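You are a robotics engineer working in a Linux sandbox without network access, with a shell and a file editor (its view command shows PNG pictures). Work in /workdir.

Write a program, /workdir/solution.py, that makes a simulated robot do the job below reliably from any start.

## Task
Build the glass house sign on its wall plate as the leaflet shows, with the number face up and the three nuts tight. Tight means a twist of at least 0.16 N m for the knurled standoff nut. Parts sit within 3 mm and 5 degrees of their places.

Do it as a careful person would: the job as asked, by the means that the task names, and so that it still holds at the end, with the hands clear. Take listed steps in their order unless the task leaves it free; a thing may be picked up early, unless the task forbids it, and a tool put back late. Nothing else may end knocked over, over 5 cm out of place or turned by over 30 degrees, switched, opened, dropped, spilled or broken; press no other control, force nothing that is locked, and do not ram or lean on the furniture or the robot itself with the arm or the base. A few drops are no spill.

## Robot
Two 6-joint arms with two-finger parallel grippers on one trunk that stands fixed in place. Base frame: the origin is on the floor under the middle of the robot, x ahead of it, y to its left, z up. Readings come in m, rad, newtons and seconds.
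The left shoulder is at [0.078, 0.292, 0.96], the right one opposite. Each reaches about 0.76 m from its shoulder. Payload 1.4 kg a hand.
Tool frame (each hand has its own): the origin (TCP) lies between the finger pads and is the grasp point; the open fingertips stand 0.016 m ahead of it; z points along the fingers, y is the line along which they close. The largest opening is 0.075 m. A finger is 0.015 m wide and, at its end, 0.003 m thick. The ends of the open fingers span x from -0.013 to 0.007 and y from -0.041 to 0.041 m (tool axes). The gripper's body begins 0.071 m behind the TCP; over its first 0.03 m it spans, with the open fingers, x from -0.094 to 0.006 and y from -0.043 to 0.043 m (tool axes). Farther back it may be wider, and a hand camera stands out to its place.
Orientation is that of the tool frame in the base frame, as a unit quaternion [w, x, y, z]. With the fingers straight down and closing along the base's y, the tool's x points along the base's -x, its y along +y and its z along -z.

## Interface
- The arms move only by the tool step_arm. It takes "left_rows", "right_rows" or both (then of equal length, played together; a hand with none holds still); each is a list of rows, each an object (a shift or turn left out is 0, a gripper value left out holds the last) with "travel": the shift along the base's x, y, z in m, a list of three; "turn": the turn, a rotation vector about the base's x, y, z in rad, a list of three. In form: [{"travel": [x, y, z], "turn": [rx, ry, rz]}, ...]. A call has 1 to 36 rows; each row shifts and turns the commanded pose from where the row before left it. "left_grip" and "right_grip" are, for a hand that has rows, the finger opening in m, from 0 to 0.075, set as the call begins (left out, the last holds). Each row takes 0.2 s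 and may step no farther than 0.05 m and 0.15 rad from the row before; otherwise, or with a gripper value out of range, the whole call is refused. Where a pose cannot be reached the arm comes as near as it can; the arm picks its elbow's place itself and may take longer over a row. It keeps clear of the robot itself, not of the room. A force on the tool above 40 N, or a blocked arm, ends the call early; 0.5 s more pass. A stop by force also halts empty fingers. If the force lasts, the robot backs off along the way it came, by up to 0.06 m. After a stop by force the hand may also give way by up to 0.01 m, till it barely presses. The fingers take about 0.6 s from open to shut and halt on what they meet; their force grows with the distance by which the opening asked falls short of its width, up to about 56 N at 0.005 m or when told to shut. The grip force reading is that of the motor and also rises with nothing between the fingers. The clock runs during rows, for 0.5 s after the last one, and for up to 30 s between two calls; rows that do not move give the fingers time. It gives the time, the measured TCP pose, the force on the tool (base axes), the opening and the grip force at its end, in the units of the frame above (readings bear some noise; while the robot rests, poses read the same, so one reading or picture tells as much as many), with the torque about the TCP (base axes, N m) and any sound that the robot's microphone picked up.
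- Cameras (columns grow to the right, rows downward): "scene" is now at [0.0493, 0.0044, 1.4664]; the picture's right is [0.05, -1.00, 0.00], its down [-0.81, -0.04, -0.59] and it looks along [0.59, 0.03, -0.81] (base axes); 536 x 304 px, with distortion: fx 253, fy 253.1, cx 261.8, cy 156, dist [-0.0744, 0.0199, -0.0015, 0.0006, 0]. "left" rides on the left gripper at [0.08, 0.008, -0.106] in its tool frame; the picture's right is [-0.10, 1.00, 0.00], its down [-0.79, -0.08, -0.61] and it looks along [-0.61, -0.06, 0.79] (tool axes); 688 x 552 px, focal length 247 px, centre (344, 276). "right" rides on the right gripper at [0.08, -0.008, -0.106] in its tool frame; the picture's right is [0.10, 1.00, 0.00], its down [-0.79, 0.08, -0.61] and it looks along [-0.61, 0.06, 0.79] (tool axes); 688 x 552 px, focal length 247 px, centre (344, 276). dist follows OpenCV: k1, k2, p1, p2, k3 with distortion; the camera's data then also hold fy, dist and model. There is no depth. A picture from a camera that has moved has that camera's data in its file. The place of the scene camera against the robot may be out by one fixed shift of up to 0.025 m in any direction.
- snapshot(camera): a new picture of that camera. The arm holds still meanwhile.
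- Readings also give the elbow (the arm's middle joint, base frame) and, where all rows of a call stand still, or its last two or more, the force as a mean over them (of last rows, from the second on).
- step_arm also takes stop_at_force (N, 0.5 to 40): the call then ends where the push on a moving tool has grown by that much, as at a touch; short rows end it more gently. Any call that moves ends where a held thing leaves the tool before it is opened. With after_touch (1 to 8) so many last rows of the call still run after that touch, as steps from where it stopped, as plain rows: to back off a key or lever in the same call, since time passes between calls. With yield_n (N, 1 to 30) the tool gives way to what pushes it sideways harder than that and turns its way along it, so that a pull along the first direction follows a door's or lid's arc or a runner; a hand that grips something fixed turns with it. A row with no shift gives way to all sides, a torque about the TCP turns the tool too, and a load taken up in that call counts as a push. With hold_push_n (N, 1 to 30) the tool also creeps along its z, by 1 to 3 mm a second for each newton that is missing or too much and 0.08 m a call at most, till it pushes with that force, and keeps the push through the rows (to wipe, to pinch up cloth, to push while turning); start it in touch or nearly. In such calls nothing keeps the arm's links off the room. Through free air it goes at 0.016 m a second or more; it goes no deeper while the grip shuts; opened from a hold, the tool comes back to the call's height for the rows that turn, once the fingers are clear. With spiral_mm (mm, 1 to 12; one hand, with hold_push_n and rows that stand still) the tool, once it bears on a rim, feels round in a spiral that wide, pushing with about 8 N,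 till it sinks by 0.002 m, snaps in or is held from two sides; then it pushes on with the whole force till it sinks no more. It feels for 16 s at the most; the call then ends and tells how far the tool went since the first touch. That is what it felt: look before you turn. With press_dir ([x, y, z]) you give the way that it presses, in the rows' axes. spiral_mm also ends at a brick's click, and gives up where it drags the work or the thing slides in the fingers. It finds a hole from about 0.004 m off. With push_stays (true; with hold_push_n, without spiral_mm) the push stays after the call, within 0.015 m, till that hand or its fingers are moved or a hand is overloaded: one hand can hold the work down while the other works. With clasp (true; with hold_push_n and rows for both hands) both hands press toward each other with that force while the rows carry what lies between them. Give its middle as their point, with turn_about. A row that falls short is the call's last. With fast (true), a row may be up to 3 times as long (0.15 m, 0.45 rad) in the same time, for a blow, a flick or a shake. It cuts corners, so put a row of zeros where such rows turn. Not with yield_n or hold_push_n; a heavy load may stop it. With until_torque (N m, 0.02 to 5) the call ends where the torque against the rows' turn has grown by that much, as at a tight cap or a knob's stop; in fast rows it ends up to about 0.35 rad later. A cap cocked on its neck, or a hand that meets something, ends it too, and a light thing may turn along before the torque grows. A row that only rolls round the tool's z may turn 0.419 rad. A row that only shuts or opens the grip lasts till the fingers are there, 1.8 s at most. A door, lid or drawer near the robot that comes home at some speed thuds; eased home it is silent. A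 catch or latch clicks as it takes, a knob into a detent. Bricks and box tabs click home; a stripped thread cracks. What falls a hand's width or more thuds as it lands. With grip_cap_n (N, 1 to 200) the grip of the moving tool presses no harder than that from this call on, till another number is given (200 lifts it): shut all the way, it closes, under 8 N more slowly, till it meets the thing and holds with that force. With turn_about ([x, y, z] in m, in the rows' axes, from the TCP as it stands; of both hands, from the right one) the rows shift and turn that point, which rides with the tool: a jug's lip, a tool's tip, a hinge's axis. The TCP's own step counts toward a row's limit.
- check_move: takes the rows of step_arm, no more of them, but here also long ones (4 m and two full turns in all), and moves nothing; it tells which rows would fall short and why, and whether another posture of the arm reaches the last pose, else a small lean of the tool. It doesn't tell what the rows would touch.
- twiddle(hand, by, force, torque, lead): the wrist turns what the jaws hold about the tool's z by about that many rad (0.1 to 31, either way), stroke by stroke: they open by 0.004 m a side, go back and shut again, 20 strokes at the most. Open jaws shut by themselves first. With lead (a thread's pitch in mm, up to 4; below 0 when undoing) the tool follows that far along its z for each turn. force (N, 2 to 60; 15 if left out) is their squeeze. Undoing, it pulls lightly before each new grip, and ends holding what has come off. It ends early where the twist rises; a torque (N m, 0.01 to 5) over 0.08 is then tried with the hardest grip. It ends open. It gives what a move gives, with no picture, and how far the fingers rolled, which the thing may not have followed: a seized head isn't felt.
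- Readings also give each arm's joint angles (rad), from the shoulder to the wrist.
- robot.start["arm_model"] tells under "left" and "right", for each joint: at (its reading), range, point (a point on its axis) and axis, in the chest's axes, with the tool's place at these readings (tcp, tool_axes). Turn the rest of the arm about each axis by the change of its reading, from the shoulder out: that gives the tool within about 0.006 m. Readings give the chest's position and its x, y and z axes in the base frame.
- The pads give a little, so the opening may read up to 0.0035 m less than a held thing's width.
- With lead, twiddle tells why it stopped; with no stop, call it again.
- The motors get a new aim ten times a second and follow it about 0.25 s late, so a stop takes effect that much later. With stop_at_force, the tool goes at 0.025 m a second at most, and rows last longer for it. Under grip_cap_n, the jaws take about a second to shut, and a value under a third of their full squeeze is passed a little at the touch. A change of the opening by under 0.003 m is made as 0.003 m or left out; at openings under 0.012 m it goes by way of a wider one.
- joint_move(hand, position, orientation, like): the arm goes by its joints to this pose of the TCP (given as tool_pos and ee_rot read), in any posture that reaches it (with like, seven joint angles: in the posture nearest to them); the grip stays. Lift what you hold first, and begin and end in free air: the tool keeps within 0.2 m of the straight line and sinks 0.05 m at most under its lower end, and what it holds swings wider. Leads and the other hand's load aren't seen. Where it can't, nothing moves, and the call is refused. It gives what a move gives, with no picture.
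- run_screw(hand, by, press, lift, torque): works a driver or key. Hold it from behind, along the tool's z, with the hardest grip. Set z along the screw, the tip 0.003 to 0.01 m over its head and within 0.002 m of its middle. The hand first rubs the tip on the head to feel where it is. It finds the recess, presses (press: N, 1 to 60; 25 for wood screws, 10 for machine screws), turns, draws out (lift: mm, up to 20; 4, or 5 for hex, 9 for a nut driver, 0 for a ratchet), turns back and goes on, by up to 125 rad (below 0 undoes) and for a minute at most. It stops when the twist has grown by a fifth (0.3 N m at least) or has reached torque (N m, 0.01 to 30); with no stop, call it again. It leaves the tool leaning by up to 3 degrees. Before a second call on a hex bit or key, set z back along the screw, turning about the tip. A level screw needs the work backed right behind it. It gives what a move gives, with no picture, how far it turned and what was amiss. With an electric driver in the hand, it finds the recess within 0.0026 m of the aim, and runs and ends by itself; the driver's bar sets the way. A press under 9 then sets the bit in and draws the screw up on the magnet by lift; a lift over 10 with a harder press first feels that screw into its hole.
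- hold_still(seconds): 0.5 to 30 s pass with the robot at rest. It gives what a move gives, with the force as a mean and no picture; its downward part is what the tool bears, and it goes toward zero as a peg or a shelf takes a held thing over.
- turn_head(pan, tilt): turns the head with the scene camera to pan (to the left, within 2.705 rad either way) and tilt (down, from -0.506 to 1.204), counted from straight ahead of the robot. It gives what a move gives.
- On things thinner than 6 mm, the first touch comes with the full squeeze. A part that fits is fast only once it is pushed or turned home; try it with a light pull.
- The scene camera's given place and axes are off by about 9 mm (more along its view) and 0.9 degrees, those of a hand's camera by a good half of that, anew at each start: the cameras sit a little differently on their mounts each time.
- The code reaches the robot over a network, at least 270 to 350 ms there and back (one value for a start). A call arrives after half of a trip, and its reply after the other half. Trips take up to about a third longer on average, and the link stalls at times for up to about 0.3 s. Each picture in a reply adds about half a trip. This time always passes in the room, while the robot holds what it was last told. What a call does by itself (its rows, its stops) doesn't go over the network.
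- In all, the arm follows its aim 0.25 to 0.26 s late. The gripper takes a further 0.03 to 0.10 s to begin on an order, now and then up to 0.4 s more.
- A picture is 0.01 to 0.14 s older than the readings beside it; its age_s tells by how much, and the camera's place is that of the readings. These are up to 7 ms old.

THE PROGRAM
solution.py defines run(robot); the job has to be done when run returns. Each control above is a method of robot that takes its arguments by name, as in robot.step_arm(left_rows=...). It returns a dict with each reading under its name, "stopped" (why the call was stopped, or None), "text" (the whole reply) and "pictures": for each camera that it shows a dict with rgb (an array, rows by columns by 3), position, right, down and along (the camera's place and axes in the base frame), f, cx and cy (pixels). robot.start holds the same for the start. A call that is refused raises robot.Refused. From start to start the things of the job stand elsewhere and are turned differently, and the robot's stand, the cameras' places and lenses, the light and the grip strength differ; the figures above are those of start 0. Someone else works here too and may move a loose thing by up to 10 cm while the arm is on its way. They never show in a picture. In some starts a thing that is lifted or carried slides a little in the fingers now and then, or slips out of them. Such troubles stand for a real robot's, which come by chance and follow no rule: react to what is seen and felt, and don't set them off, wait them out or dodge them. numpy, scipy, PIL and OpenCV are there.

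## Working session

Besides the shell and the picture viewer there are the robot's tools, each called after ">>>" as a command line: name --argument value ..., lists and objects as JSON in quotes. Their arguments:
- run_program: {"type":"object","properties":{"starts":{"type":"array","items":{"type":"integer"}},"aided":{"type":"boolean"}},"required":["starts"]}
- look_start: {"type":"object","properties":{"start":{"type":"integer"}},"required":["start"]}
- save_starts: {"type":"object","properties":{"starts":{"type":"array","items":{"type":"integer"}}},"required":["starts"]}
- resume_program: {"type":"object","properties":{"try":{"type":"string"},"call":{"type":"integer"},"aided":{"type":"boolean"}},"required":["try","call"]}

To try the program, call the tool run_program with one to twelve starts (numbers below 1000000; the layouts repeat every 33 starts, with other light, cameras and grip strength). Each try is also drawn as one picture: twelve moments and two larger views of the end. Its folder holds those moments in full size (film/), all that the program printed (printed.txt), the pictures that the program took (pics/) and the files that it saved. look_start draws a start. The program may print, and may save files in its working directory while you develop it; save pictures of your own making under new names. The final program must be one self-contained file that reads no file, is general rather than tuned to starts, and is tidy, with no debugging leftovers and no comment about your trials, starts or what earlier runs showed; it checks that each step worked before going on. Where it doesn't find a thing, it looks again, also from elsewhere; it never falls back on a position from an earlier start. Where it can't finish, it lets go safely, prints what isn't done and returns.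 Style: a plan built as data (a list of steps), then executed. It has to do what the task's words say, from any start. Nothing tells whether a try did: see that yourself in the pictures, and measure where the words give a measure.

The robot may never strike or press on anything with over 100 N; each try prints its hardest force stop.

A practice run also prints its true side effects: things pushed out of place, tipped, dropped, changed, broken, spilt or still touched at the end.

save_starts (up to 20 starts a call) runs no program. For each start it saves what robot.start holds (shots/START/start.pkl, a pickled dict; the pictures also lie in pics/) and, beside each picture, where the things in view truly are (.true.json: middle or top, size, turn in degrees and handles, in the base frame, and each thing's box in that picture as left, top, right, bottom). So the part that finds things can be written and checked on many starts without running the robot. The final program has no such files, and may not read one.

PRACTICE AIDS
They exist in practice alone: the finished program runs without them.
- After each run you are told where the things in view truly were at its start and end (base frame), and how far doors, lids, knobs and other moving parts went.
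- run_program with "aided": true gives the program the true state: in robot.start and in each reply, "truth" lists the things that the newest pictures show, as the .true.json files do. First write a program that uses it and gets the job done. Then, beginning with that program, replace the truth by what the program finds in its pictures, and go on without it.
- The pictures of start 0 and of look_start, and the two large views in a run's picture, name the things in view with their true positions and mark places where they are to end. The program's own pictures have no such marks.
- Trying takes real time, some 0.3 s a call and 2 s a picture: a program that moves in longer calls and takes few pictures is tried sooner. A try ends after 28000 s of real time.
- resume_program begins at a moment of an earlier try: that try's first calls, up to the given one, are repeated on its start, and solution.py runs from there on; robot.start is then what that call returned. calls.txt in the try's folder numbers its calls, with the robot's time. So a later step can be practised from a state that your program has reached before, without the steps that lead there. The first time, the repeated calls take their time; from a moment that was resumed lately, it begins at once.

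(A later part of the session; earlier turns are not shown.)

```bash
cd /workdir; cat job.py | head -520
```

```text
from cell import *

# How high over an upright part's origin the fingertips take it.
GRIP_HEIGHT = {"long": 0.013, "short": 0.006, "bush": -0.0005, "nut": 0.006}
# Heights at which a part may be let go on its stud, the best first.
RELEASE = {"long": (0.063, 0.073, 0.088), "short": (0.094, 0.104), "bush": (0.115,), "nut": (0.1205,)}
WIDE, AJAR, DISC_GAP = 0.04, 0.034, 0.017
# The turn (degrees) that starts a nut on its thread before it is let go.
FIRST_TURN = -20
ASIDE = np.array([0, 25, -25, 50, -50, 75, -75, 100, -100])
# The twist that a nut is given, with a margin over the 0.16 N m that count as tight.
TWIST = 0.21
# How far the fingertips go behind and beyond a nut's axis as the pads roll it, and how far aside they aim.
ROLL_BACK, ROLL_AHEAD, ROLL_ASIDE = -0.004, 0.011, 0.012
# How far over its seat a part may rest on its stud.
LEEWAY = {"long": 0.001, "short": 0.001, "bush": 0.0045, "nut": 0.0075}
# Places of the left hand (x, y, z over the board; yaw, pitch) for the first look, and for a search.
SURVEY = [(-0.2, 0.18, 0.19, -15, 35), (-0.06, 0.13, 0.19, -15, 55)]
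OUTLOOKS = [(-0.17, 0.15, 0.17, 0, 15), (-0.04, 0.13, 0.17, -15, 30), (0, 0.3, 0.17, -55, 30), (-0.28, 0.3, 0.2, 15, 15)]
# A hand, its pose on a disc in the disc's frame, its ways off the rim before and after, and the angle of a turn on the spot.
DiscPlan = namedtuple("DiscPlan", "arm hold way_in way_out turn")


def level(span, step):
    return lattice((slide(X), span, step), (slide(Y), span, step))


def grip_point(part):
    """Where the fingertips take a small part, the way it rests."""
    kind, up = part.name, part.axis()[2]
    if up > 0.7:
        return part.world().p + GRIP_HEIGHT[kind] * Z
    if up > -0.7:
        return part.middle() + (0.004 - RADIUS[kind]) * Z
    return part.middle() - HEIGHT[kind] / 6 * Z


def rolling(point, yaw, pitch):
    """A loop of tool poses in which the pads spin a nut at this point: the left on the way out, the right on the way back."""
    aside = STATE.get("aside", ROLL_ASIDE)  # DEV
    corners = [(ROLL_BACK, -aside), (ROLL_AHEAD, -aside), (ROLL_AHEAD, aside), (ROLL_BACK, aside)]
    return [apex_at(point + rot(np.radians(yaw) * Z) @ [x, y, 0], facing(yaw, pitch)) for x, y in corners]


class Handling(Cell):
    """Finding, taking and setting down the parts."""

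    def stud(self, i, height):
        return self.plate.world()(STUDS[i] + height * Z)

    def mounted(self, kind, stud):
        return next((part for part in self.parts if part.name == kind and part.stud == stud), None)

    def mount(self, part, stud, height):
        """Notes that a small part is on a stud."""
        part.parent, part.pose, part.stud = self.plate, Pose(STUDS[stud] + height * Z), stud
        part.shapes, part.doubt = part_shapes(part.name, ANY), resting(0.5)

    def on_stud(self, views, kind, stud):
        """The best fit of a small part to the pictures, anywhere on a stud where it may rest."""
        half = LEEWAY[kind] / 2
        return match(views, kind, [Pose(self.stud(stud, SEAT[kind] + half))], lattice((slide(Z), half + 0.0005, 0.0005)), True)

    def gather(self):
        """Finds all that has been lost, the discs first."""
        for part in sorted(self.lost, key=lambda part: part.name in SMALL):
            (self.search if part.name in SMALL else self.search_disc)(part)
            self.lost.remove(part)
            self.parts.insert(0, part)

    def search_disc(self, disc):
        """Finds a disc that lies flat on its post, on the studs' tips or on the barrels."""
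        kind, views = disc.name, []
        for outlook in SURVEY + OUTLOOKS[:2]:
            views += [View(view.picture, view.camera, view.bodies + [disc]) for view in self.look_out(*outlook)]
            guesses = []
            for place, span in ((rest_place(kind), 0.04), (self.plate.pose(STUD_TOP * Z), 0.02), (self.plate.pose(SEAT[kind] * Z), 0.004)):
                disc.pose = Pose(place)
                scan(views, disc, level(span, 0.002))
                scan(views, disc, lattice((turn(Z), 1.0, 0.02)))
                fit(views, {disc: (disc.pose, resting(3, 3))}, (4, 3, 2))
                guesses.append((agreement(views, [disc]) or 0, span, disc.pose))
            share, span, disc.pose = max(guesses, key=lambda guess: guess[0])
            note("  disc guess", *["%.2f %s" % (g[0], fmt(g[2].minus(Pose()))) for g in guesses], truth(self, disc))  # DEV
            if share > 0.5:
                disc.hand_over(self.plate if span < 0.01 else self.board, resting(1.5, 1.5))
                return
        raise Trouble(f"the {kind} disc is not to be found")

    def search(self, part):
        """Finds a small part that has left its place, looking from more places till it turns up."""
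        kind, views, tried = part.name, [], []
        for outlook in OUTLOOKS:
            views += self.look_out(*outlook)
            guesses = [(self.on_stud(views, kind, stud), None, stud) for stud in range(3) if not self.mounted(kind, stud)]
            guesses += [(match(views, kind, rest_poses(kind, point, 4), level(0.008, 0.0016)), point[2], None)
                        for point in blobs(views, supports(self.things()), part.middle(), 8)]
            guesses.append((match(views, kind, [part.world()], level(0.002, 0.001)), part.world()(part.cloud())[:, 2].min(), None))
            for guess, floor, stud in sorted(guesses, key=lambda g: -g[0].evidence)[:3]:
                middle = guess.pose(HEIGHT[kind] / 2 * Z)
                note("  guess", fmt(self.board.pose.inv()(middle)), stud, "%.0f %.2f" % guess[:2], np.round(guess.pose.R[:, 2], 1))  # DEV
                if guess.score > 0.45 and all(np.linalg.norm(middle - p) > 0.006 for p in tried):
                    tried.append(middle)
                    if self.confirm(part, views + self.peer(middle), np.r_[middle[:2], floor or 0], stud):
                        return
        raise Trouble(f"the {kind} is not to be found")

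    def confirm(self, part, views, point, stud):
        """Tells whether the pictures show this part on a stud or resting on a point, and if so puts it there in the model."""
        kind = part.name
        if stud is not None:
            best = self.on_stud(views, kind, stud)
            note("  on stud", "%.0f %.2f" % best[:2], fmt(self.plate.world().inv()(best.pose.p)))  # DEV
            if best.score > 0.45:
                self.mount(part, stud, self.plate.world().inv()(best.pose.p)[2])
            return best.score > 0.45
        matches = {k: match(views, k, rest_poses(k, point, 12), level(0.005, 0.001)) for k in SMALL}
        best = matches[kind]
        note("  confirm", *["%s %.0f %.2f" % (k, *m[:2]) for k, m in matches.items()], fmt(self.board.pose.inv()(best.pose(HEIGHT[kind] / 2 * Z))), np.round(best.pose.R[:, 2], 2))  # DEV
        far = np.linalg.norm((best.pose.p - part.middle())[:2])
        if best.score < 0.5 + 0.3 * far or best.evidence < 0.8 * max(m.evidence for m in matches.values()):
            return False
        part.pose, part.stud = self.board.pose.inv() @ best.pose, None
        part.shapes, part.doubt = part_shapes(kind, PALE if part.pose.p[2] < SEAT["short"] else ANY), resting(1.5, 5)
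        note("  found", truth(self, part))  # DEV
        return True

    def pick(self, arm, part, R, opening=WIDE):
        """Takes a small part, with the tool's axes R."""
        kind = part.name
        self.visit(arm, apex_at(part.middle() + [-0.01, 0, 0.055], R), opening)
        self.expect(part, self.look([arm], {part: [level(0.012, 0.001)]}, tag="hover"), 0.4)
        self.move(arm, [apex_at(grip_point(part) + height * Z, R) for height in (0.035, 0.018, 0.006)], gain=0.7)
        self.expect(part, self.look([arm], {part: []}, tag="grasp"), 0.15)
        goal = apex_at(grip_point(part), R)
        self.settle(arm, goal, np.array([0.0015, 0.0015, 0.001 if kind == "bush" else 0.0017]))
        self.grip(arm, 0, wait=4, grip_cap_n=12)
        note("  grasp miss", fmt(arm.tool.pose.p - goal.p), truth(self, part), "opening", arm.opening, STATE["reply"][arm.side + "_gripper_force"])  # DEV
        if not -0.0036 < arm.opening - part.width(R) < 0.002:
            self.lose(part)
            raise Trouble(f"the fingers have missed the {kind}")
        part.hand_over(arm.tool, spread([1, 0.3, 1], [0.4, 1.5, 0.4]))
        part.pose.p[1] = (FOOT[kind] - HEIGHT[kind]) / 2 * part.pose.R[1, 2]
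        part.shapes = part_shapes(kind, ANY)

    def expect(self, part, views, share):
        """Gives a part up for lost unless this share of its outline is in the pictures."""
        if (agreement(views, [part]) or 0) < share:
            self.lose(part)
            raise Trouble(f"the {part.name} is not where it should be")

    def holds(self, part):
        """The ways to take a small part where it rests: a hand, its axes and its opening."""
        point, lying = grip_point(part), abs(part.axis()[2]) < 0.7
        for margin, pitch, arm in product((0.02, 0.009), (45, 50, 30, 15, 0, -15, -30, -38),
                                          sorted(self.arms, key=lambda a: np.linalg.norm(a.pivots[0] - point))):
            yaws = heading(part.axis()) + np.arange(0, 360, 90) if lying else arm.bearing(point) + ASIDE
            for yaw in yaws:
                poses = [apex_at(point + height * Z, facing(yaw, pitch)) for height in (0.06, 0.03, 0.003)]
                opening = part.width(poses[0].R) + margin
                if arm.room(poses, 0.04) > 0.04 and all(self.clearance(arm, pose, opening, [part]) > 0.004 for pose in poses[::-1]):
                    yield arm, poses[0].R, opening
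                    if not lying:
                        break

    def free_spot(self, arm, part, held, pitch, askew=180):
        """A tool pose at this pitch that sets a part, held thus in the tool's frame, on a free piece of the mat.

        A part that comes to lie on its side points its top at the arm's shoulder, to within askew degrees."""
        R = facing(0, pitch)
        foot, hand = ((points @ R[2]).min() for points in (held(part.cloud()), np.concatenate([s.cloud for s in self.hand(arm, WIDE)])))
        height = max(0.001 - foot, 0.0035 - hand)
        taken = np.concatenate([body.world()(body.cloud()) for body in self.things() if body is not part])
        taken = taken[taken[:, 2] > self.board.pose.p[2] + 0.005, :2]
        for y, x in product((0.1, 0.05, 0.15, 0, -0.1, 0.2, 0.25, 0.3), (-0.1, -0.125, -0.075, -0.15)) if height + foot < 0.009 else ():
            point = self.board.pose([x, y * arm.sign, 0])
            for aside in ASIDE if np.linalg.norm(taken - point[:2], axis=1).min() > 0.027 else ():
                R = facing(arm.bearing(point) + aside, pitch)
                axis = R @ held.R[:, 2]
                toward = -unit(axis * [1, 1, 0]) @ rot(np.radians(arm.bearing(point)) * Z) @ X
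                pose = Pose(point + height * Z - R @ held(HEIGHT[part.name] / 2 * Z) * [1, 1, 0], R)
                if ((abs(axis[2]) > 0.7 or (toward if part.name in TWO_ENDED else abs(toward)) >= np.cos(np.radians(askew)))
                        and arm.room([shifted(pose, 0.05 * Z), pose], 0.05) > 0.05
                        and all(self.clearance(arm, shifted(pose, up * Z), WIDE, [part]) > 0.007 for up in (0.004, 0.04))):
                    return pose
        return None

    def plan_shift(self, part):
        """Chooses how to take a part and set it down again: upright if that can be done, else nearer to it or handier."""
        choices = []
        for i, (arm, R, opening) in enumerate(self.holds(part)):
            held = apex_at(grip_point(part), R).inv() @ part.world()
            for pitch in range(-42, 53, 2):
                up = (facing(0, pitch) @ held.R)[2, 2]
                tilt = np.degrees(np.arccos(np.clip(up if part.name in TWO_ENDED else abs(up), -1, 1)))
                for aim, within, cost, askew in ((0, 21, 0, 180), (90, 8, 50, 35), (90, 8, 100, 100), (180, 3, 150, 180)):
                    if abs(tilt - aim) < within:
                        choices.append((cost + abs(tilt - aim) + 0.5 * i + max(0, -pitch - 30), len(choices), arm, R, opening, held, pitch, askew))
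        failed = set()
        for _, _, arm, R, opening, held, pitch, askew in sorted(choices):
            key = (arm, pitch, askew, *np.round(held.R[:, 2], 1))
            put = None if key in failed else self.free_spot(arm, part, held, pitch, askew)
            if put:
                note("plan shift", arm.side, "take", round(heading(np.cross(R[:, 1], Z))), round(np.degrees(np.arcsin(-R[2, 0]))), opening, "put", pitch, askew, fmt(self.board.pose.inv()(put.p)), np.round((put @ held).R[:, 2], 2))  # DEV
                return arm, R, opening, put
            failed.add(key)
        raise Trouble(f"no hand can take the {part.name} from where it is")

    def put_down(self, arm, part, pose):
        """Lets a small part go at a tool pose. How it has come to rest is for a search to show."""
        self.visit(arm, shifted(pose, 0.025 * Z))
        self.look([arm], tag="put")
        self.move(arm, straight(arm.tool.pose, shifted(pose, 0.005 * Z)), gain=0.7)
        self.settle(arm, pose, np.array([0.004, 0.004, 0.0013]))
        self.lose(part)
        self.rise(arm, 0.03, grip=WIDE, pause=4)

    def take_rim(self, disc, plan, force):
        """Comes at a disc from the side and grips its rim."""
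        arm, clear = plan.arm, plan.hold @ Pose(plan.way_in)
        self.visit(arm, shifted(disc.world() @ clear, 0.04 * Z), DISC_GAP)
        self.expect(disc, self.look([arm], {disc: [level(0.012, 0.0015)]}, tag="disc hover"), 0.15)
        self.move(arm, straight(arm.tool.pose, disc.world() @ clear), gain=0.7)
        self.look([arm], {disc: []}, tag="disc near")
        disc.home = self.board.pose.inv() @ disc.world()
        self.pinch_rim(arm, disc, plan.hold, plan.way_in, force)

    def pinch_rim(self, arm, disc, hold, way, force):
        """Slides the fingers over a disc's rim, from so far beside their hold, and shuts them."""
        self.settle(arm, disc.world() @ hold @ Pose(way), 0.0025)
        arm.way_out = way
        self.move(arm, straight(arm.tool.pose, disc.world() @ hold), gain=0.5)
        self.look([arm], tag="disc at")
        self.settle(arm, disc.world() @ hold, np.array([0.002, 0.002, 0.001]))
        self.grip(arm, 0, wait=4, grip_cap_n=force)
        note("  rim", truth(self, disc), "opening", arm.opening)  # DEV
        if not -0.0036 < arm.opening - HEIGHT[disc.name] < 0.002:
            self.lose(disc)
            raise Trouble(f"the fingers have missed the {disc.name} disc")
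        disc.hand_over(arm.tool, spread([1, 0.7, 1], [1.5, 0.7, 1.5]))

    def leave_rim(self, arm):
        """Opens the fingers on a disc's rim and draws them off it sideways."""
        pose, away, arm.way_out = arm.tool.pose, arm.tool.pose.R @ arm.way_out * [1, 1, 0], None
        self.grip(arm, DISC_GAP)
        self.settle(arm, pose, np.array([0.004, 0.004, 0.002]))
        self.move(arm, straight(arm.tool.pose, shifted(pose, away), 0.006), gain=0.5)
< truncated lines 248-275 >
...        self.play({arm: [arm.aim]}, wait=2)
                threaded = part.name in SMALL and any(np.linalg.norm(self.stud(i, STUD_TOP - 0.015) - part.world().p) < 0.0145
                                                      and np.linalg.norm((self.stud(i, 0) - part.world().p)[:2]) < 0.004 for i in range(3))
                if arm.opening > part.width(arm.tool.pose.R) / 4 and not threaded:
                    self.put_back(arm, part)
                else:
                    arm.load = NO_LOAD
                    self.lose(part)
            if arm.way_out is not None:
                self.leave_rim(arm)
            elif arm.opening < AJAR - 0.003:
                self.grip(arm, AJAR, wait=3)


class Job(Handling):
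    """The steps of the assembly. Each may be begun again after it has gone wrong."""

    def find_board(self):
        """Finds the board with the head camera."""
        self.travel({arm: self.park(arm) for arm in self.arms})
        for pan, tilt in ((0, 0.93), (0.2, 0.85), (-0.2, 0.85)):
            self.robot.turn_head(pan=pan, tilt=tilt)
            picture = self.picture("scene")
            view, found = View(picture, Body("head", picture.given), self.things()), []
            for x, y in product((0.45, 0.57, 0.69), (-0.12, 0, 0.12)):
                self.board.pose = Pose([x, y, MAT_TOP])
                scan([view], self.board, lattice((slide(X), 0.06, 0.006), (slide(Y), 0.06, 0.006), (slide(Z), 0.03, 0.015),
                                                 (turn(Z), 0.02, 0.02)), spacing=7)
                fit([view], {self.board: (self.board.pose, spread(15, 1.5))}, (4, 3, 2))
                found.append((agreement([view]) or 0, self.board.pose))
            share, pose = max(found, key=lambda item: item[0])
            self.board.pose = Pose([*pose.p[:2], MAT_TOP], rot(rotvec(pose.R) * Z))
            note("board", pose.p, np.degrees(rotvec(pose.R)), sorted(round(f[0], 2) for f in found))  # DEV
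            if share > 0.5:
                return
        raise Trouble("the board is not in sight")

    def calibrate(self):
        """Finds where each hand camera sits on its gripper, from the outline of the fingers against the wall."""
        self.travel({arm: Pose([0.48, 0.3 * arm.sign, 1.05], facing(0, 80)) for arm in self.arms}, {arm: OPEN for arm in self.arms})
        views = {arm: [] for arm in self.arms}
        for opening in (OPEN, 0.045, 0.018):
            if opening < OPEN:
                self.play({arm: [arm.aim] for arm in self.arms}, {arm: opening for arm in self.arms}, wait=2)
            for arm in self.arms:
                fingers = Body("fingers", Pose(), arm.tool, finger_marks(arm.opening))
                views[arm].append(View(self.picture(arm.side), arm.camera, [fingers]))
        for arm in self.arms:
            nominal = arm.camera.pose
            fit(views[arm], {arm.camera: (nominal, spread(4, 0.01))}, (16, 12, 8, 5, 4))
            fit(views[arm], {arm.camera: (nominal, spread(2, 0.2))}, (3, 2, 2, 1.5))
            note("mount", arm.side, fmt(arm.camera.pose.minus(nominal)), round(agreement(views[arm]), 2))  # DEV

    def survey(self):
        """Looks over the board with both hands, which shows the arms' errors and where the parts are."""
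        for outlook in SURVEY:
            self.look_out(*outlook)

    def watch_pose(self, worker, poses, target, height):
        """A pose from which the other hand's camera sees the target from the side while the worker is at these poses."""
        arm = self.other(worker)
        ahead = heading(target - (poses[0] @ worker.camera.pose).p)
        choices = [(abs(angle - 85) / 25 + (distance - 0.22) / 0.05 + abs(skew) / 25 + (pitch - 45) / 30, angle, distance, skew, pitch)
                   for angle in (115, 100, 85, 70, 55, 40) for distance in (0.22, 0.25, 0.29, 0.34)
                   for skew in (-15, 0, 15, 30) for pitch in (45, 55, 65)]
        for _, angle, distance, skew, pitch in sorted(choices):
            way = ahead - arm.sign * angle
            R = facing(way + arm.sign * skew, pitch)
            eye = target - distance * rot(np.radians(way) * Z) @ X + (height + 0.0015 * (45 - pitch) * (height < 0.08)) * Z
            pose = Pose(eye - R @ arm.camera.pose.p, R)
            sight = (pose @ arm.camera.pose).inv()(target)
            if (-0.75 < sight[1] / sight[2] < -0.1 and min(self.apart({arm: pose, worker: p}) for p in poses) > 0.03
                    and arm.room([pose]) > 0.06 and self.clearance(arm, pose, OPEN) > 0.015):
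                note("  watch", arm.side, angle, distance, skew, pitch)  # DEV
                return pose
        raise Trouble(f"the {arm.side} hand finds no place to watch from")

    def best_yaw(self, arm, points, pitch, opening, skip, spare, twist=0):
        """The yaw nearest to the arm's own way at which the fingers get to all these points, and twist at the last, with room to spare."""
        for aside in (0, 10, -10, 20, -20, 30, -30, 45, -45):
            yaw = arm.bearing(points[0]) - arm.sign * aside
            poses = [apex_at(point, facing(yaw, pitch)) for point in points] + [apex_at(points[-1], facing(yaw + twist, pitch))] * bool(twist)
            if arm.room(poses, spare) > spare and all(self.clearance(arm, pose, opening, skip) > 0.004 for pose in poses[::-1]):
                return yaw
        return None

    def plan_grasp(self, part, stud):
        """Chooses the hand, its lean, its yaw at the part and at the stud, and the height at which it lets go."""
        kind, source = part.name, grip_point(part)
        between = (source + 2 * self.stud(stud, 0)) / 3
        choices = [(pitch + 100 * np.linalg.norm((between - arm.pivots[0])[:2]) + 1000 * release, arm.side, pitch, release)
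                   for arm in self.arms for pitch in (45, 50, 54, 57, 60, 62) for release in RELEASE[kind]]
        at_part = [source + height * Z for height in (0.05, 0.025, 0.001 * (kind == "bush"))]
        takes = {(arm, pitch): self.best_yaw(arm, at_part, pitch, WIDE, [part], 0.05)
                 for arm in self.arms for pitch in (45, 50, 54, 57, 60, 62)}
        for spare in (0.1, 0.07, 0.04, 0.02, -0.05):
            for _, side, pitch, release in sorted(choices):
                arm = self.arms[side == "right"]
                at_stud = [self.stud(stud, height + GRIP_HEIGHT[kind]) for height in (STUD_TOP + 0.02, release)]
                put = None if takes[arm, pitch] is None else self.best_yaw(arm, at_stud, pitch, AJAR, [part], spare, FIRST_TURN * (kind == "nut"))
                if put is not None:
                    return arm, pitch, takes[arm, pitch], put, release
        return None

    def watch(self, arm, part, tag=""):
        """Looks with both hands at a held part, which may have slid in the fingers."""
        if arm.opening < max(part.width(arm.tool.pose.R) - 0.0045, 0.001):
            raise Trouble(f"the {part.name} is not in the fingers")
        x, y, z = arm.tool.pose.R.T
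        if part.name in POSTS:
            moves = [lattice((slide(x), 0.015, 0.0015), (slide(z), 0.015, 0.0015), (turn(x), 0.04, 0.02), (turn(z), 0.04, 0.02)),
                     lattice((turn(y), 0.2, 0.01))]
            drift = spread([0.7, 0.2, 0.7], [0.4, 0.7, 0.4])
        else:
            moves = [lattice((slide(x), 0.008, 0.001), (slide(z), 0.008, 0.001), (turn(y), 0.28, 0.07))]
            drift = spread([0.25, 0.05, 0.25], [0.1, 1, 0.1])
        part.doubt = part.doubt + drift
        return self.look([arm, self.other(arm)], {part: moves}, tag=tag)

    def misses(self, part, holes):
        """How far a part's holes are beside their studs at the most, and their heights."""
        place = self.plate.world().inv() @ part.world()
        misses = np.array([place(point) - STUDS[stud] for point, stud in holes])
        return np.linalg.norm(misses[:, :2], axis=1).max(), misses[:, 2]

    def lower(self, arm, part, over, holes, height, enough):
        """Lowers a held part toward a height with a light touch, till it seems low enough.

        over gives the tool's pose for a height of the part; holes are pairs of a point on the part and its stud."""
        drop = self.misses(part, holes)[1].mean() - height
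        for _ in range(4):
            move = over(self.misses(part, holes)[1].mean()).minus(arm.tool.pose) * np.repeat([0.85, 0.6], 3)
            self.nudge(arm, move - slide(drop * Z), gain=0)
            off, heights = self.misses(part, holes)
            self.report("down", part, holes)  # DEV
            if heights.max() < enough or off > 0.003:
                break
            drop = 0.0018

    def report(self, what, part, holes):  # DEV
        place = self.plate.world().inv() @ part.world()  # DEV
        note("  " + what, *[fmt(place(point) - STUDS[stud]) for point, stud in holes], truth(self, part) if what != "down" else "")  # DEV
  # DEV
    def thread(self, arm, part, over, holes, sunk):
        """Gets a held part so far down over the studs' tips, beginning again where it stays on top of them."""
        top = STUD_TOP + FOOT[part.name]
        self.watch(arm, part, tag="over")
        for _ in range(10):
            self.move(arm, straight(arm.tool.pose, over(top + 0.005)), gain=0.7)
            for _ in range(4):
                self.watch(arm, part, tag="aim")
                self.report("aim", part, holes)  # DEV
                off, heights = self.misses(part, holes)
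                if off < 0.0018 and np.ptp(heights) < 0.003:
                    break
                self.nudge(arm, over(top + 0.004).minus(arm.tool.pose) * np.repeat([0.85, 0.6], 3))
            self.lower(arm, part, over, holes, top - 0.0045, top - sunk - 0.0005)
            if self.misses(part, holes)[1].max() < top - 0.001:
                self.watch(arm, part, tag="fed")
                self.report("fed", part, holes)  # DEV
                off, heights = self.misses(part, holes)
                if heights.max() < top - sunk and off < (0.002 if len(holes) == 1 else 0.004):
                    return
            self.rise(arm, 0.012, gain=0.7)
            self.plate.doubt = self.plate.doubt + resting(0.5, 0.5)
        raise Trouble(f"the {part.name} doesn't go over the stud")

    def slip_on(self, kind, stud):
        """Sees to it that a barrel, a bush or a nut is on a stud, first setting it upright if it has fallen over."""
        for _ in range(6):
            self.gather()
            if self.mounted(kind, stud):
                return
            part = next(p for p in self.parts if p.name == kind and p.stud is None)
            plan = self.plan_grasp(part, stud) if part.axis()[2] > 0.7 else None
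            if plan:
                self.carry(part, stud, *plan)
                return
            arm, R, opening, put = self.plan_shift(part)
            self.pick(arm, part, R, opening)
            self.put_down(arm, part, put)
        raise Trouble(f"the {kind} doesn't come to stand")

    def carry(self, part, stud, arm, pitch, take, put, release):
        """Takes an upright part and puts it on a stud, while the other hand's camera watches from the side."""
        kind, other, R = part.name, self.other(arm), facing(put, pitch)
        note("plan", kind, stud, arm.side, pitch, round(take), round(put), release)  # DEV
        self.pick(arm, part, facing(take, pitch))

        def over(height):
            upright = rot(np.cross(R @ part.pose.R[:, 2], Z)) @ R
            return arm.eased(Pose(self.stud(stud, height) - upright @ part.pose.p, upright), self.stud(stud, height))

        top = STUD_TOP + FOOT[kind]
        watch = self.watch_pose(arm, [over(top + 0.02), over(top - 0.02)], self.stud(stud, STUD_TOP), 0.045)
        self.travel({arm: over(top + 0.018), other: watch}, {other: OPEN})
        self.thread(arm, part, over, [(0 * X, stud)], 0.0014 if kind == "nut" else 0.0025)
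        if kind == "nut":
            self.move(arm, swing(arm.tool.pose, self.stud(stud, STUD_TOP), FIRST_TURN))
        else:
            self.move(arm, straight(arm.tool.pose, over(release), 0.008))
        if kind == "bush":
            was = truth(self, self.disc("clear"))  # DEV
            self.nudge(arm, slide(-0.011 * Z), gain=0)
            note("  pressed", fmt(self.plate.world().inv()(part.world().p) - STUDS[stud]), truth(self, part), was, truth(self, self.disc("clear")), arm.force)  # DEV
        self.mount(part, stud, STUD_TOP - 0.0025 if kind == "nut" else SEAT[kind])
        self.rise(arm, 0.025, grip=AJAR, pause=3)
        self.plate.doubt = self.plate.doubt + resting(0.5, 0.5)
        part.doubt = part.doubt + spread([0, 0, 1], 0)
        views = self.look([arm, other], {part: [lattice((slide(Z), 0.004, 0.001))]}, tag="done")
        note("  done", fmt(part.pose.p - STUDS[stud]), "%.2f" % (agreement(views, [part]) or 0), truth(self, part), truth(self, self.plate), fmt(self.plate.pose.minus(Pose())))  # DEV
        self.expect(part, views, 0.45 if kind == "nut" else 0.3)
        if kind not in TWO_ENDED:
            self.mount(part, stud, SEAT[kind])

    def rim_room(self, arm, disc, place, hold):
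        """How much room the arm has for a hold on a disc at this place, and the way out from it in the tool's axes."""
        arm.load = (WEIGHT[disc.name], hold.inv().p)
        room = arm.room([place @ hold, shifted(place @ hold, 0.06 * Z)], -0.05)
        arm.load = NO_LOAD
        rim = hold.inv()(disc.cloud())
        if room < -0.05 or gap(self.hand(arm, DISC_GAP), rim) < 0.003 or self.clearance(arm, place @ hold, DISC_GAP, [disc]) < 0.003:
            return -1, None
        best = (-1, None)
        for angle in np.radians([0, 30, -30, 60, -60]):
            way = hold.R.T @ rot(angle * Z) @ unit(hold([-0.003, 0, 0.008]) * [1, 1, 0])
            out = next((d * way for d in np.arange(0.03, 0.075, 0.004) if gap(self.hand(arm, 0), rim - d * way) > 0.011), None)
            if out is not None and all(self.clearance(arm, place @ hold @ Pose(f * out), DISC_GAP, [disc]) > 0.003 for f in (1, 0.5)):
                best = max(best, (min(room, arm.room([place @ hold @ Pose(out)]), 0.08), out), key=lambda item: item[0])
        return best

    def plan_disc(self, disc):
        """Chooses a hand and a hold on a disc's rim that serve both where it lies and over the studs.

        Where none does, the plan is to turn the disc first where it lies."""
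        places = {"here": Pose(disc.world().p), "there": Pose(self.plate.world()(SEAT[disc.name] * Z))}
        angle = heading(self.plate.world().R[:, 0]) - heading(disc.world().R[:, 0])

        def hold(yaw, aside, roll):
            R, inward = facing(yaw, 90, roll), rot(np.radians(yaw + aside) * Z) @ X
            return Pose(HEIGHT[disc.name] / 2 * Z - (RADIUS[disc.name] - 0.014) * inward - R @ [-0.003, 0, 0.008], R)

        @lru_cache(None)
        def room(place, arm, *how):
            return self.rim_room(arm, disc, places[place], hold(*how))
```

```bash
cd /workdir; sed -n 246,278p job.py; echo ......; sed -n 520,778p job.py
```

```text
        self.settle(arm, pose, np.array([0.004, 0.004, 0.002]))
        self.move(arm, straight(arm.tool.pose, shifted(pose, away), 0.006), gain=0.5)

    def leave_disc(self, arm, disc, parent, height):
        """Leaves a held disc lying at a height over the board or the plate."""
        self.unload(arm)
        disc.hand_over(parent, resting(1, 1))
        disc.pose = Pose([*disc.pose.p[:2], height], rot(heading(disc.pose.R[:, 0]) * np.pi / 180 * Z))
        self.leave_rim(arm)

    def put_back(self, arm, part):
        """Sets a held part down out of the way: a disc where it came from, a small part on the mat."""
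        if part.name in POSTS:
            place = self.board.pose @ part.home
            self.visit(arm, arm.eased(shifted(place, 0.025 * Z) @ part.pose.inv(), place.p))
            self.look([arm], tag="back")
            self.move(arm, straight(arm.tool.pose, arm.eased(shifted(place, 0.003 * Z) @ part.pose.inv(), place.p)), gain=0.7)
            self.leave_disc(arm, part, self.board, part.home.p[2])
            return
        pitches = sorted(range(-42, 53, 2), key=lambda pitch: -(facing(0, pitch) @ part.pose.R)[2, 2])
        put = next(filter(None, (self.free_spot(arm, part, part.pose, pitch) for pitch in pitches)), None)
        if not put:
            raise Trouble(f"there is no place to put the {part.name}")
        self.put_down(arm, part, put)

    def free_hands(self):
        """Gets both hands empty and clear of the work after a step has gone wrong."""
        for arm in self.arms:
            for part in self.held(arm):
                self.play({arm: [arm.aim]}, wait=2)
                threaded = part.name in SMALL and any(np.linalg.norm(self.stud(i, STUD_TOP - 0.015) - part.world().p) < 0.0145
                                                      and np.linalg.norm((self.stud(i, 0) - part.world().p)[:2]) < 0.004 for i in range(3))
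                if arm.opening > part.width(arm.tool.pose.R) / 4 and not threaded:
......

        def awkward(choice):
            arm, yaw, aside, _ = choice
            across = (places["here"].p[1] - places["there"].p[1]) * arm.sign < -0.05
            return abs(yaw - np.mean([arm.bearing(place.p) for place in places.values()])) / 30 + abs(aside) / 25 + 2 * across

        choices = sorted(product(self.arms, range(-85, 86, 5), range(-100, 101, 10), (-90, 90)), key=awkward)

        def find(end, by, spare):
            for arm, yaw, *how in choices:
                start, stop = ("here", arm, yaw, *how), (end, arm, yaw + 5 * round(by / 5), *how)
                if room(*stop)[0] > spare and room(*start)[0] > spare:
                    note("   hold", end, round(by), arm.side, yaw, *how, "%.2f %.2f" % (room(*start)[0], room(*stop)[0]))  # DEV
                    pose = disc.world().inv() @ places["here"] @ hold(yaw, *how)
                    return DiscPlan(arm, pose, room(*start)[1], room(*stop)[1], by if end == "here" else None)
            return None

        for spare, may_turn in ((0.07, False), (0.04, False), (0.07, True), (0.04, True), (0.015, False), (0.015, True), (-0.04, False)):
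            for first in (15, -15, 30, -30, 45, -45, 60, -60) if may_turn and disc.parent is self.board else (0,):
                plan = find("there", angle - first, spare)
                if plan and first:
                    plan = find("here", first, spare) or find("here", 15 * np.sign(first), spare)
                if plan:
                    return plan
        raise Trouble(f"no hand can take the {disc.name} disc to the studs")

    def disc(self, kind):
        return next(part for part in self.parts if part.name == kind)

    def lay_disc(self, kind):
        """Sees to it that a disc lies on the barrels."""
        self.gather()
        disc = self.disc(kind)
        for _ in range(7):
            if disc.parent is self.plate:
                return
            plan = self.plan_disc(disc)
            self.take_rim(disc, plan, 200)
            if plan.turn is None:
                self.carry_disc(disc, plan)
            else:
                self.move(plan.arm, swing(plan.arm.tool.pose, disc.world().p, plan.turn), pace=0.012)
                self.leave_disc(plan.arm, disc, self.board, disc.home.p[2])
                self.peer(disc.world().p)
        raise Trouble(f"the {kind} disc doesn't come to lie handily")

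    def carry_disc(self, disc, plan):
        """Lifts a disc that is held by its rim and lowers it over the three studs, while the other hand's camera watches."""
        kind, arm, other = disc.name, plan.arm, self.other(plan.arm)
        holes = [(point, stud) for stud, point in enumerate(STUDS)]

        def over(height):
            place = self.plate.world() @ Pose(height * Z)
            return arm.eased(place @ disc.pose.inv(), place.p)

        arm.load = (WEIGHT[kind], disc.pose.p)
        self.rise(arm, 0.04, gain=0.9, wait=1)
        self.look([arm], {disc: []}, tag="disc up")
        watch = self.watch_pose(arm, [over(STUD_TOP + 0.03), over(SEAT[kind])], self.plate.world()(STUD_TOP * Z), 0.12)
        self.travel({arm: over(STUD_TOP + 0.03), other: watch}, {other: OPEN}, pace=0.025)
        self.thread(arm, disc, over, holes, 0.003)
        # The bushes only go into holes that are well centred on the studs.
        for allowed in (0.0007, 0.0009, 0.0012, 0.005) if kind == "clear" else (0.0018, 0.005):
            self.move(arm, straight(arm.tool.pose, over(SEAT[kind] + 0.004), 0.006))
            self.centre(arm, disc, over, holes, 0.0005 if kind == "clear" else 0.001)
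            arm.way_out = plan.way_out
            self.leave_disc(arm, disc, self.plate, SEAT[kind])
            views = self.look([arm, other], {disc: [lattice((slide(X), 0.004, 0.001), (slide(Y), 0.004, 0.001), (turn(Z), 0.06, 0.02))]}, tag="disc done")
            self.report("done", disc, holes)  # DEV
            self.expect(disc, views, 0.35)
            if self.misses(disc, holes)[0] < allowed:
                return
            self.pinch_rim(arm, disc, plan.hold, plan.way_out, 200)
            arm.load = (WEIGHT[kind], disc.pose.p)
        raise Trouble(f"the {kind} disc doesn't come to lie on the barrels")

    def centre(self, arm, disc, over, holes, within):
        """Brings a held disc to hover just over the barrels, with its holes within so many m of the studs."""
        seat = SEAT[disc.name]
        for _ in range(9):
            self.watch(arm, disc, tag="disc low")
            self.report("low", disc, holes)  # DEV
            off, heights = self.misses(disc, holes)
            if off < within and heights.min() < seat + 0.0017:
                break
            height = np.clip(heights.mean(), seat + 0.0008, max(heights.mean() - 0.003, seat + 0.0013))
            self.nudge(arm, over(height).minus(arm.tool.pose) * np.repeat([0.8, 0.5], 3))

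    def gauge(self, kind):
        """How far the highest of the three mounted parts of a kind stands over its seat, seen from both sides."""
        parts = [self.mounted(kind, stud) for stud in range(3)]
        for part in parts:
            self.mount(part, part.stud, SEAT[kind] + 0.0018 * (kind == "bush"))
            part.doubt = spread([0.5, 0.5, 2], 0.02)
        views = self.peer(self.plate.world()(SEAT["nut"] * Z))
        for part in parts:
            best = self.on_stud([View(view.picture, view.camera, [b for b in view.bodies if b is not part]) for view in views], kind, part.stud)
            self.mount(part, part.stud, self.plate.world().inv()(best.pose.p)[2])
            note("  gauge", kind, part.stud, "%.1f %.0f %.2f" % (part.pose.p[2] * 1e3, *best[:2]), truth(self, part))  # DEV
            if best.score < 0.25:
                self.lose(part)
                raise Trouble(f"a {kind} is missing from its stud")
        return max(part.pose.p[2] for part in parts) - SEAT[kind]

    def seat_bushes(self):
        """Where a bush rests on the glass beside its hole, jiggles the clear disc till the bush drops in."""
        self.lay_disc("clear")
        for stud in range(3):
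            self.slip_on("bush", stud)
        disc = self.disc("clear")
        for reach in (0.002, 0.003, 0.004, None):
            if self.gauge("bush") < FOOT["bush"] / 2:
                for stud in range(3):
                    self.mount(self.mounted("bush", stud), stud, SEAT["bush"])
                return
            if reach:
                plan = self.plan_disc(disc)
                self.take_rim(disc, plan, 8)
                middle, grasp = disc.world(), disc.pose.inv()
                disc.hand_over(self.plate, resting(1, 1))
                moves = [slide(X), slide(Y), turn(15 * Z), slide(unit(X + Y)), slide(unit(X - Y))]
                self.move(plan.arm, [middle.moved(way * reach * move) @ grasp for move in moves for way in (1, -1, 0)], pace=0.002)
                self.leave_rim(plan.arm)
                self.plate.doubt = self.plate.doubt + resting(0.7, 0.7)
        raise Trouble("a bush doesn't go into the glass")

    def plan_strokes(self, nut):
        """Chooses the hand, its lean and the widest range of yaws in which it can turn a nut."""
        choices = []
        low, high = (self.stud(nut.stud, height) for height in (SEAT["nut"], STUD_TOP + 0.02))
        skip = [self.plate] + [part for part in self.parts if part.stud == nut.stud]
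        for arm, pitch, spare in product(self.arms, (45, 50, 55, 60, 65), (0.11, 0.07, 0.04)):
            yaws = []
            for way in (1, -1):
                for yaw in arm.bearing(low) + way * np.arange(0, 31, 5):
                    poses = [apex_at(point, facing(yaw, pitch)) for point in (high, low)]
                    if arm.room(poses, spare) < spare or self.clearance(arm, poses[1], AJAR, skip) < 0.004:
                        break
                    yaws.append(yaw)
            if len(yaws) > 5:
                room = arm.room(rolling(low, np.mean([max(yaws), min(yaws)]), pitch)[:4], -1)
                choices.append((np.ptp(yaws) / 2 - pitch / 2 + 300 * spare + 500 * min(room, 0.06), arm.side, pitch, max(yaws), min(yaws), spare, room))
        if not choices:
            raise Trouble("no hand can turn the nut")
        _, side, pitch, first, last = max(choices)[:5]
        note("strokes", side, pitch, round(first), round(last), np.round(max(choices)[5:], 2))  # DEV
        return self.arms[side == "right"], pitch, first, last

    def screw_on(self, stud):
        """Puts a nut on a stud, starts it with light strokes, spins it down and pulls it tight with a firm grip."""
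        self.slip_on("nut", stud)
        nut = self.mounted("nut", stud)
        arm, pitch, first, last = self.plan_strokes(nut)
        middle = (first + last) / 2

        def at(yaw):
            return apex_at(self.stud(stud, SEAT["nut"] + 0.0005), facing(yaw, pitch))

        def round_to(end, grip, **options):
            start = heading(arm.tool.pose.R[:, 2])
            self.move(arm, [at(yaw) for yaw in np.linspace(start, end, int(abs(end - start) / 7.5) + 2)[1:]], grip, pace=0.045, **options)

        def stroke(force):
            """Turns the nut with this grip till the stroke ends or the pads slip, and gives the twist read at the end."""
            round_to(first, AJAR, pause=3, gain=0.5)
            self.settle(arm, at(first), 0.003)
            was = nut_yaw(self, nut)  # DEV
            round_to(last, 0, pause=5, wait=3, grip_cap_n=force)
            if arm.opening < 2 * RADIUS["nut"] - 0.0036:
                self.lose(nut)
                raise Trouble("the nut has come off its stud")
            twist = (arm.torque + np.cross(arm.tool.pose.p - self.stud(stud, 0), arm.force))[2]
            note("stroke", force, "nut %.0f" % ((nut_yaw(self, nut) - was - 10) % -360 + 10), "twist %.2f" % twist, arm.torque, arm.force, STATE["reply"][arm.side + "_gripper_force"], truth(self, nut), truth(self, self.plate))  # DEV
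            return twist

        def spin(loops):
            round_to(middle, AJAR, pause=3, gain=0.5)
            self.look([arm], tag="spin")
            self.settle(arm, at(middle), 0.0015)
            loop = rolling(self.stud(stud, SEAT["nut"]), middle, pitch)
            for _ in range(loops // 2):
                was = nut_yaw(self, nut)  # DEV
                self.move(arm, loop * 2, 2 * RADIUS["nut"] + 0.003, pace=0.008)
                note("  spun %.0f" % ((nut_yaw(self, nut) - was - 20) % -360 + 20), STATE["reply"]["time"], arm.opening, fmt(arm.tool.pose.minus(loop[-1])), truth(self, nut), truth(self, self.plate))  # DEV
            self.move(arm, [at(middle)], AJAR, pause=2)
            nut.pose.p[2], nut.doubt = SEAT["nut"], spread([0.5, 0.5, 3], 0.02)

        self.visit(arm, shifted(at(middle), 0.03 * Z), AJAR)
        self.look([arm], {nut: []}, tag="nut")
        self.move(arm, straight(arm.tool.pose, at(middle)), gain=0.7)
        # While the nut runs free, the reading shows the joints' friction alone.
        idle = np.mean([stroke(8) for _ in range(2)])
        for turn_count in range(STATE.get("rounds", 30)):
            spin(4 if turn_count else 14)
            if all(stroke(40 if turn_count < 4 else 200) > idle + TWIST for _ in range(2)):
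                self.grip(arm, AJAR, wait=4)
                self.rise(arm, 0.03)
                self.mount(nut, stud, SEAT["nut"])
                self.plate.doubt = self.plate.doubt + resting(0.7, 1.5)
                return
        raise Trouble("the nut doesn't come tight")

    def inspect(self):
        """Checks that the nuts are all the way down."""
        for stud in range(3):
            self.gather()
            if not self.mounted("nut", stud):
                self.screw_on(stud)
        if self.gauge("nut") > 0.0025:
            raise Trouble("a nut stands high on its stud")

    def stand_clear(self):
        self.travel({arm: self.park(arm) for arm in self.arms}, {arm: OPEN for arm in self.arms})


PLAN = ([("find the board", Job.find_board), ("check the hand cameras", Job.calibrate), ("look over the kit", Job.survey)]
        + [(f"long barrel on stud {i + 1}", Job.slip_on, "long", i) for i in range(3)]
        + [("green disc", Job.lay_disc, "green")]
        + [(f"short barrel on stud {i + 1}", Job.slip_on, "short", i) for i in range(3)]
        + [("clear disc, number up", Job.lay_disc, "clear")]
        + [(f"bush on stud {i + 1}", Job.slip_on, "bush", i) for i in range(3)]
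        + [("bushes down in the glass", Job.seat_bushes)]
        + [(f"nut tight on stud {i + 1}", Job.screw_on, i) for i in range(3)]
        + [("last look at the sign", Job.inspect)])


def attempt(job, name, action, *arguments):
    """Tells whether an action went through, and prints why if it didn't."""
    try:
        action(job, *arguments)
    except (Trouble, job.robot.Refused) as trouble:
        print(f"{name}: {trouble}")
        note("TROUBLE", name, trouble, STATE["reply"].get("time"))  # DEV
        dump(job)  # DEV
        return False
    return True


def carry_out(job, step):
    """Tries a step several times, and frees the hands after each try that goes wrong."""
    for _ in range(4):
        if attempt(job, *step):
            return True
        if not any(attempt(job, "free the hands", Job.free_hands) for _ in range(3)):
            break
    return False


def run(robot):
    job = Job(robot)
    for i, step in enumerate(PLAN):
        note("##", i, step[0])  # DEV
        if not carry_out(job, step):
            print("Not done: " + "; ".join(name for name, *_ in PLAN[i:]))
            break
        checkpoint(job, "%02d" % i)  # DEV
    else:
        print("The sign is built and its nuts are tight.")
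    attempt(job, "stand clear", Job.stand_clear)
```

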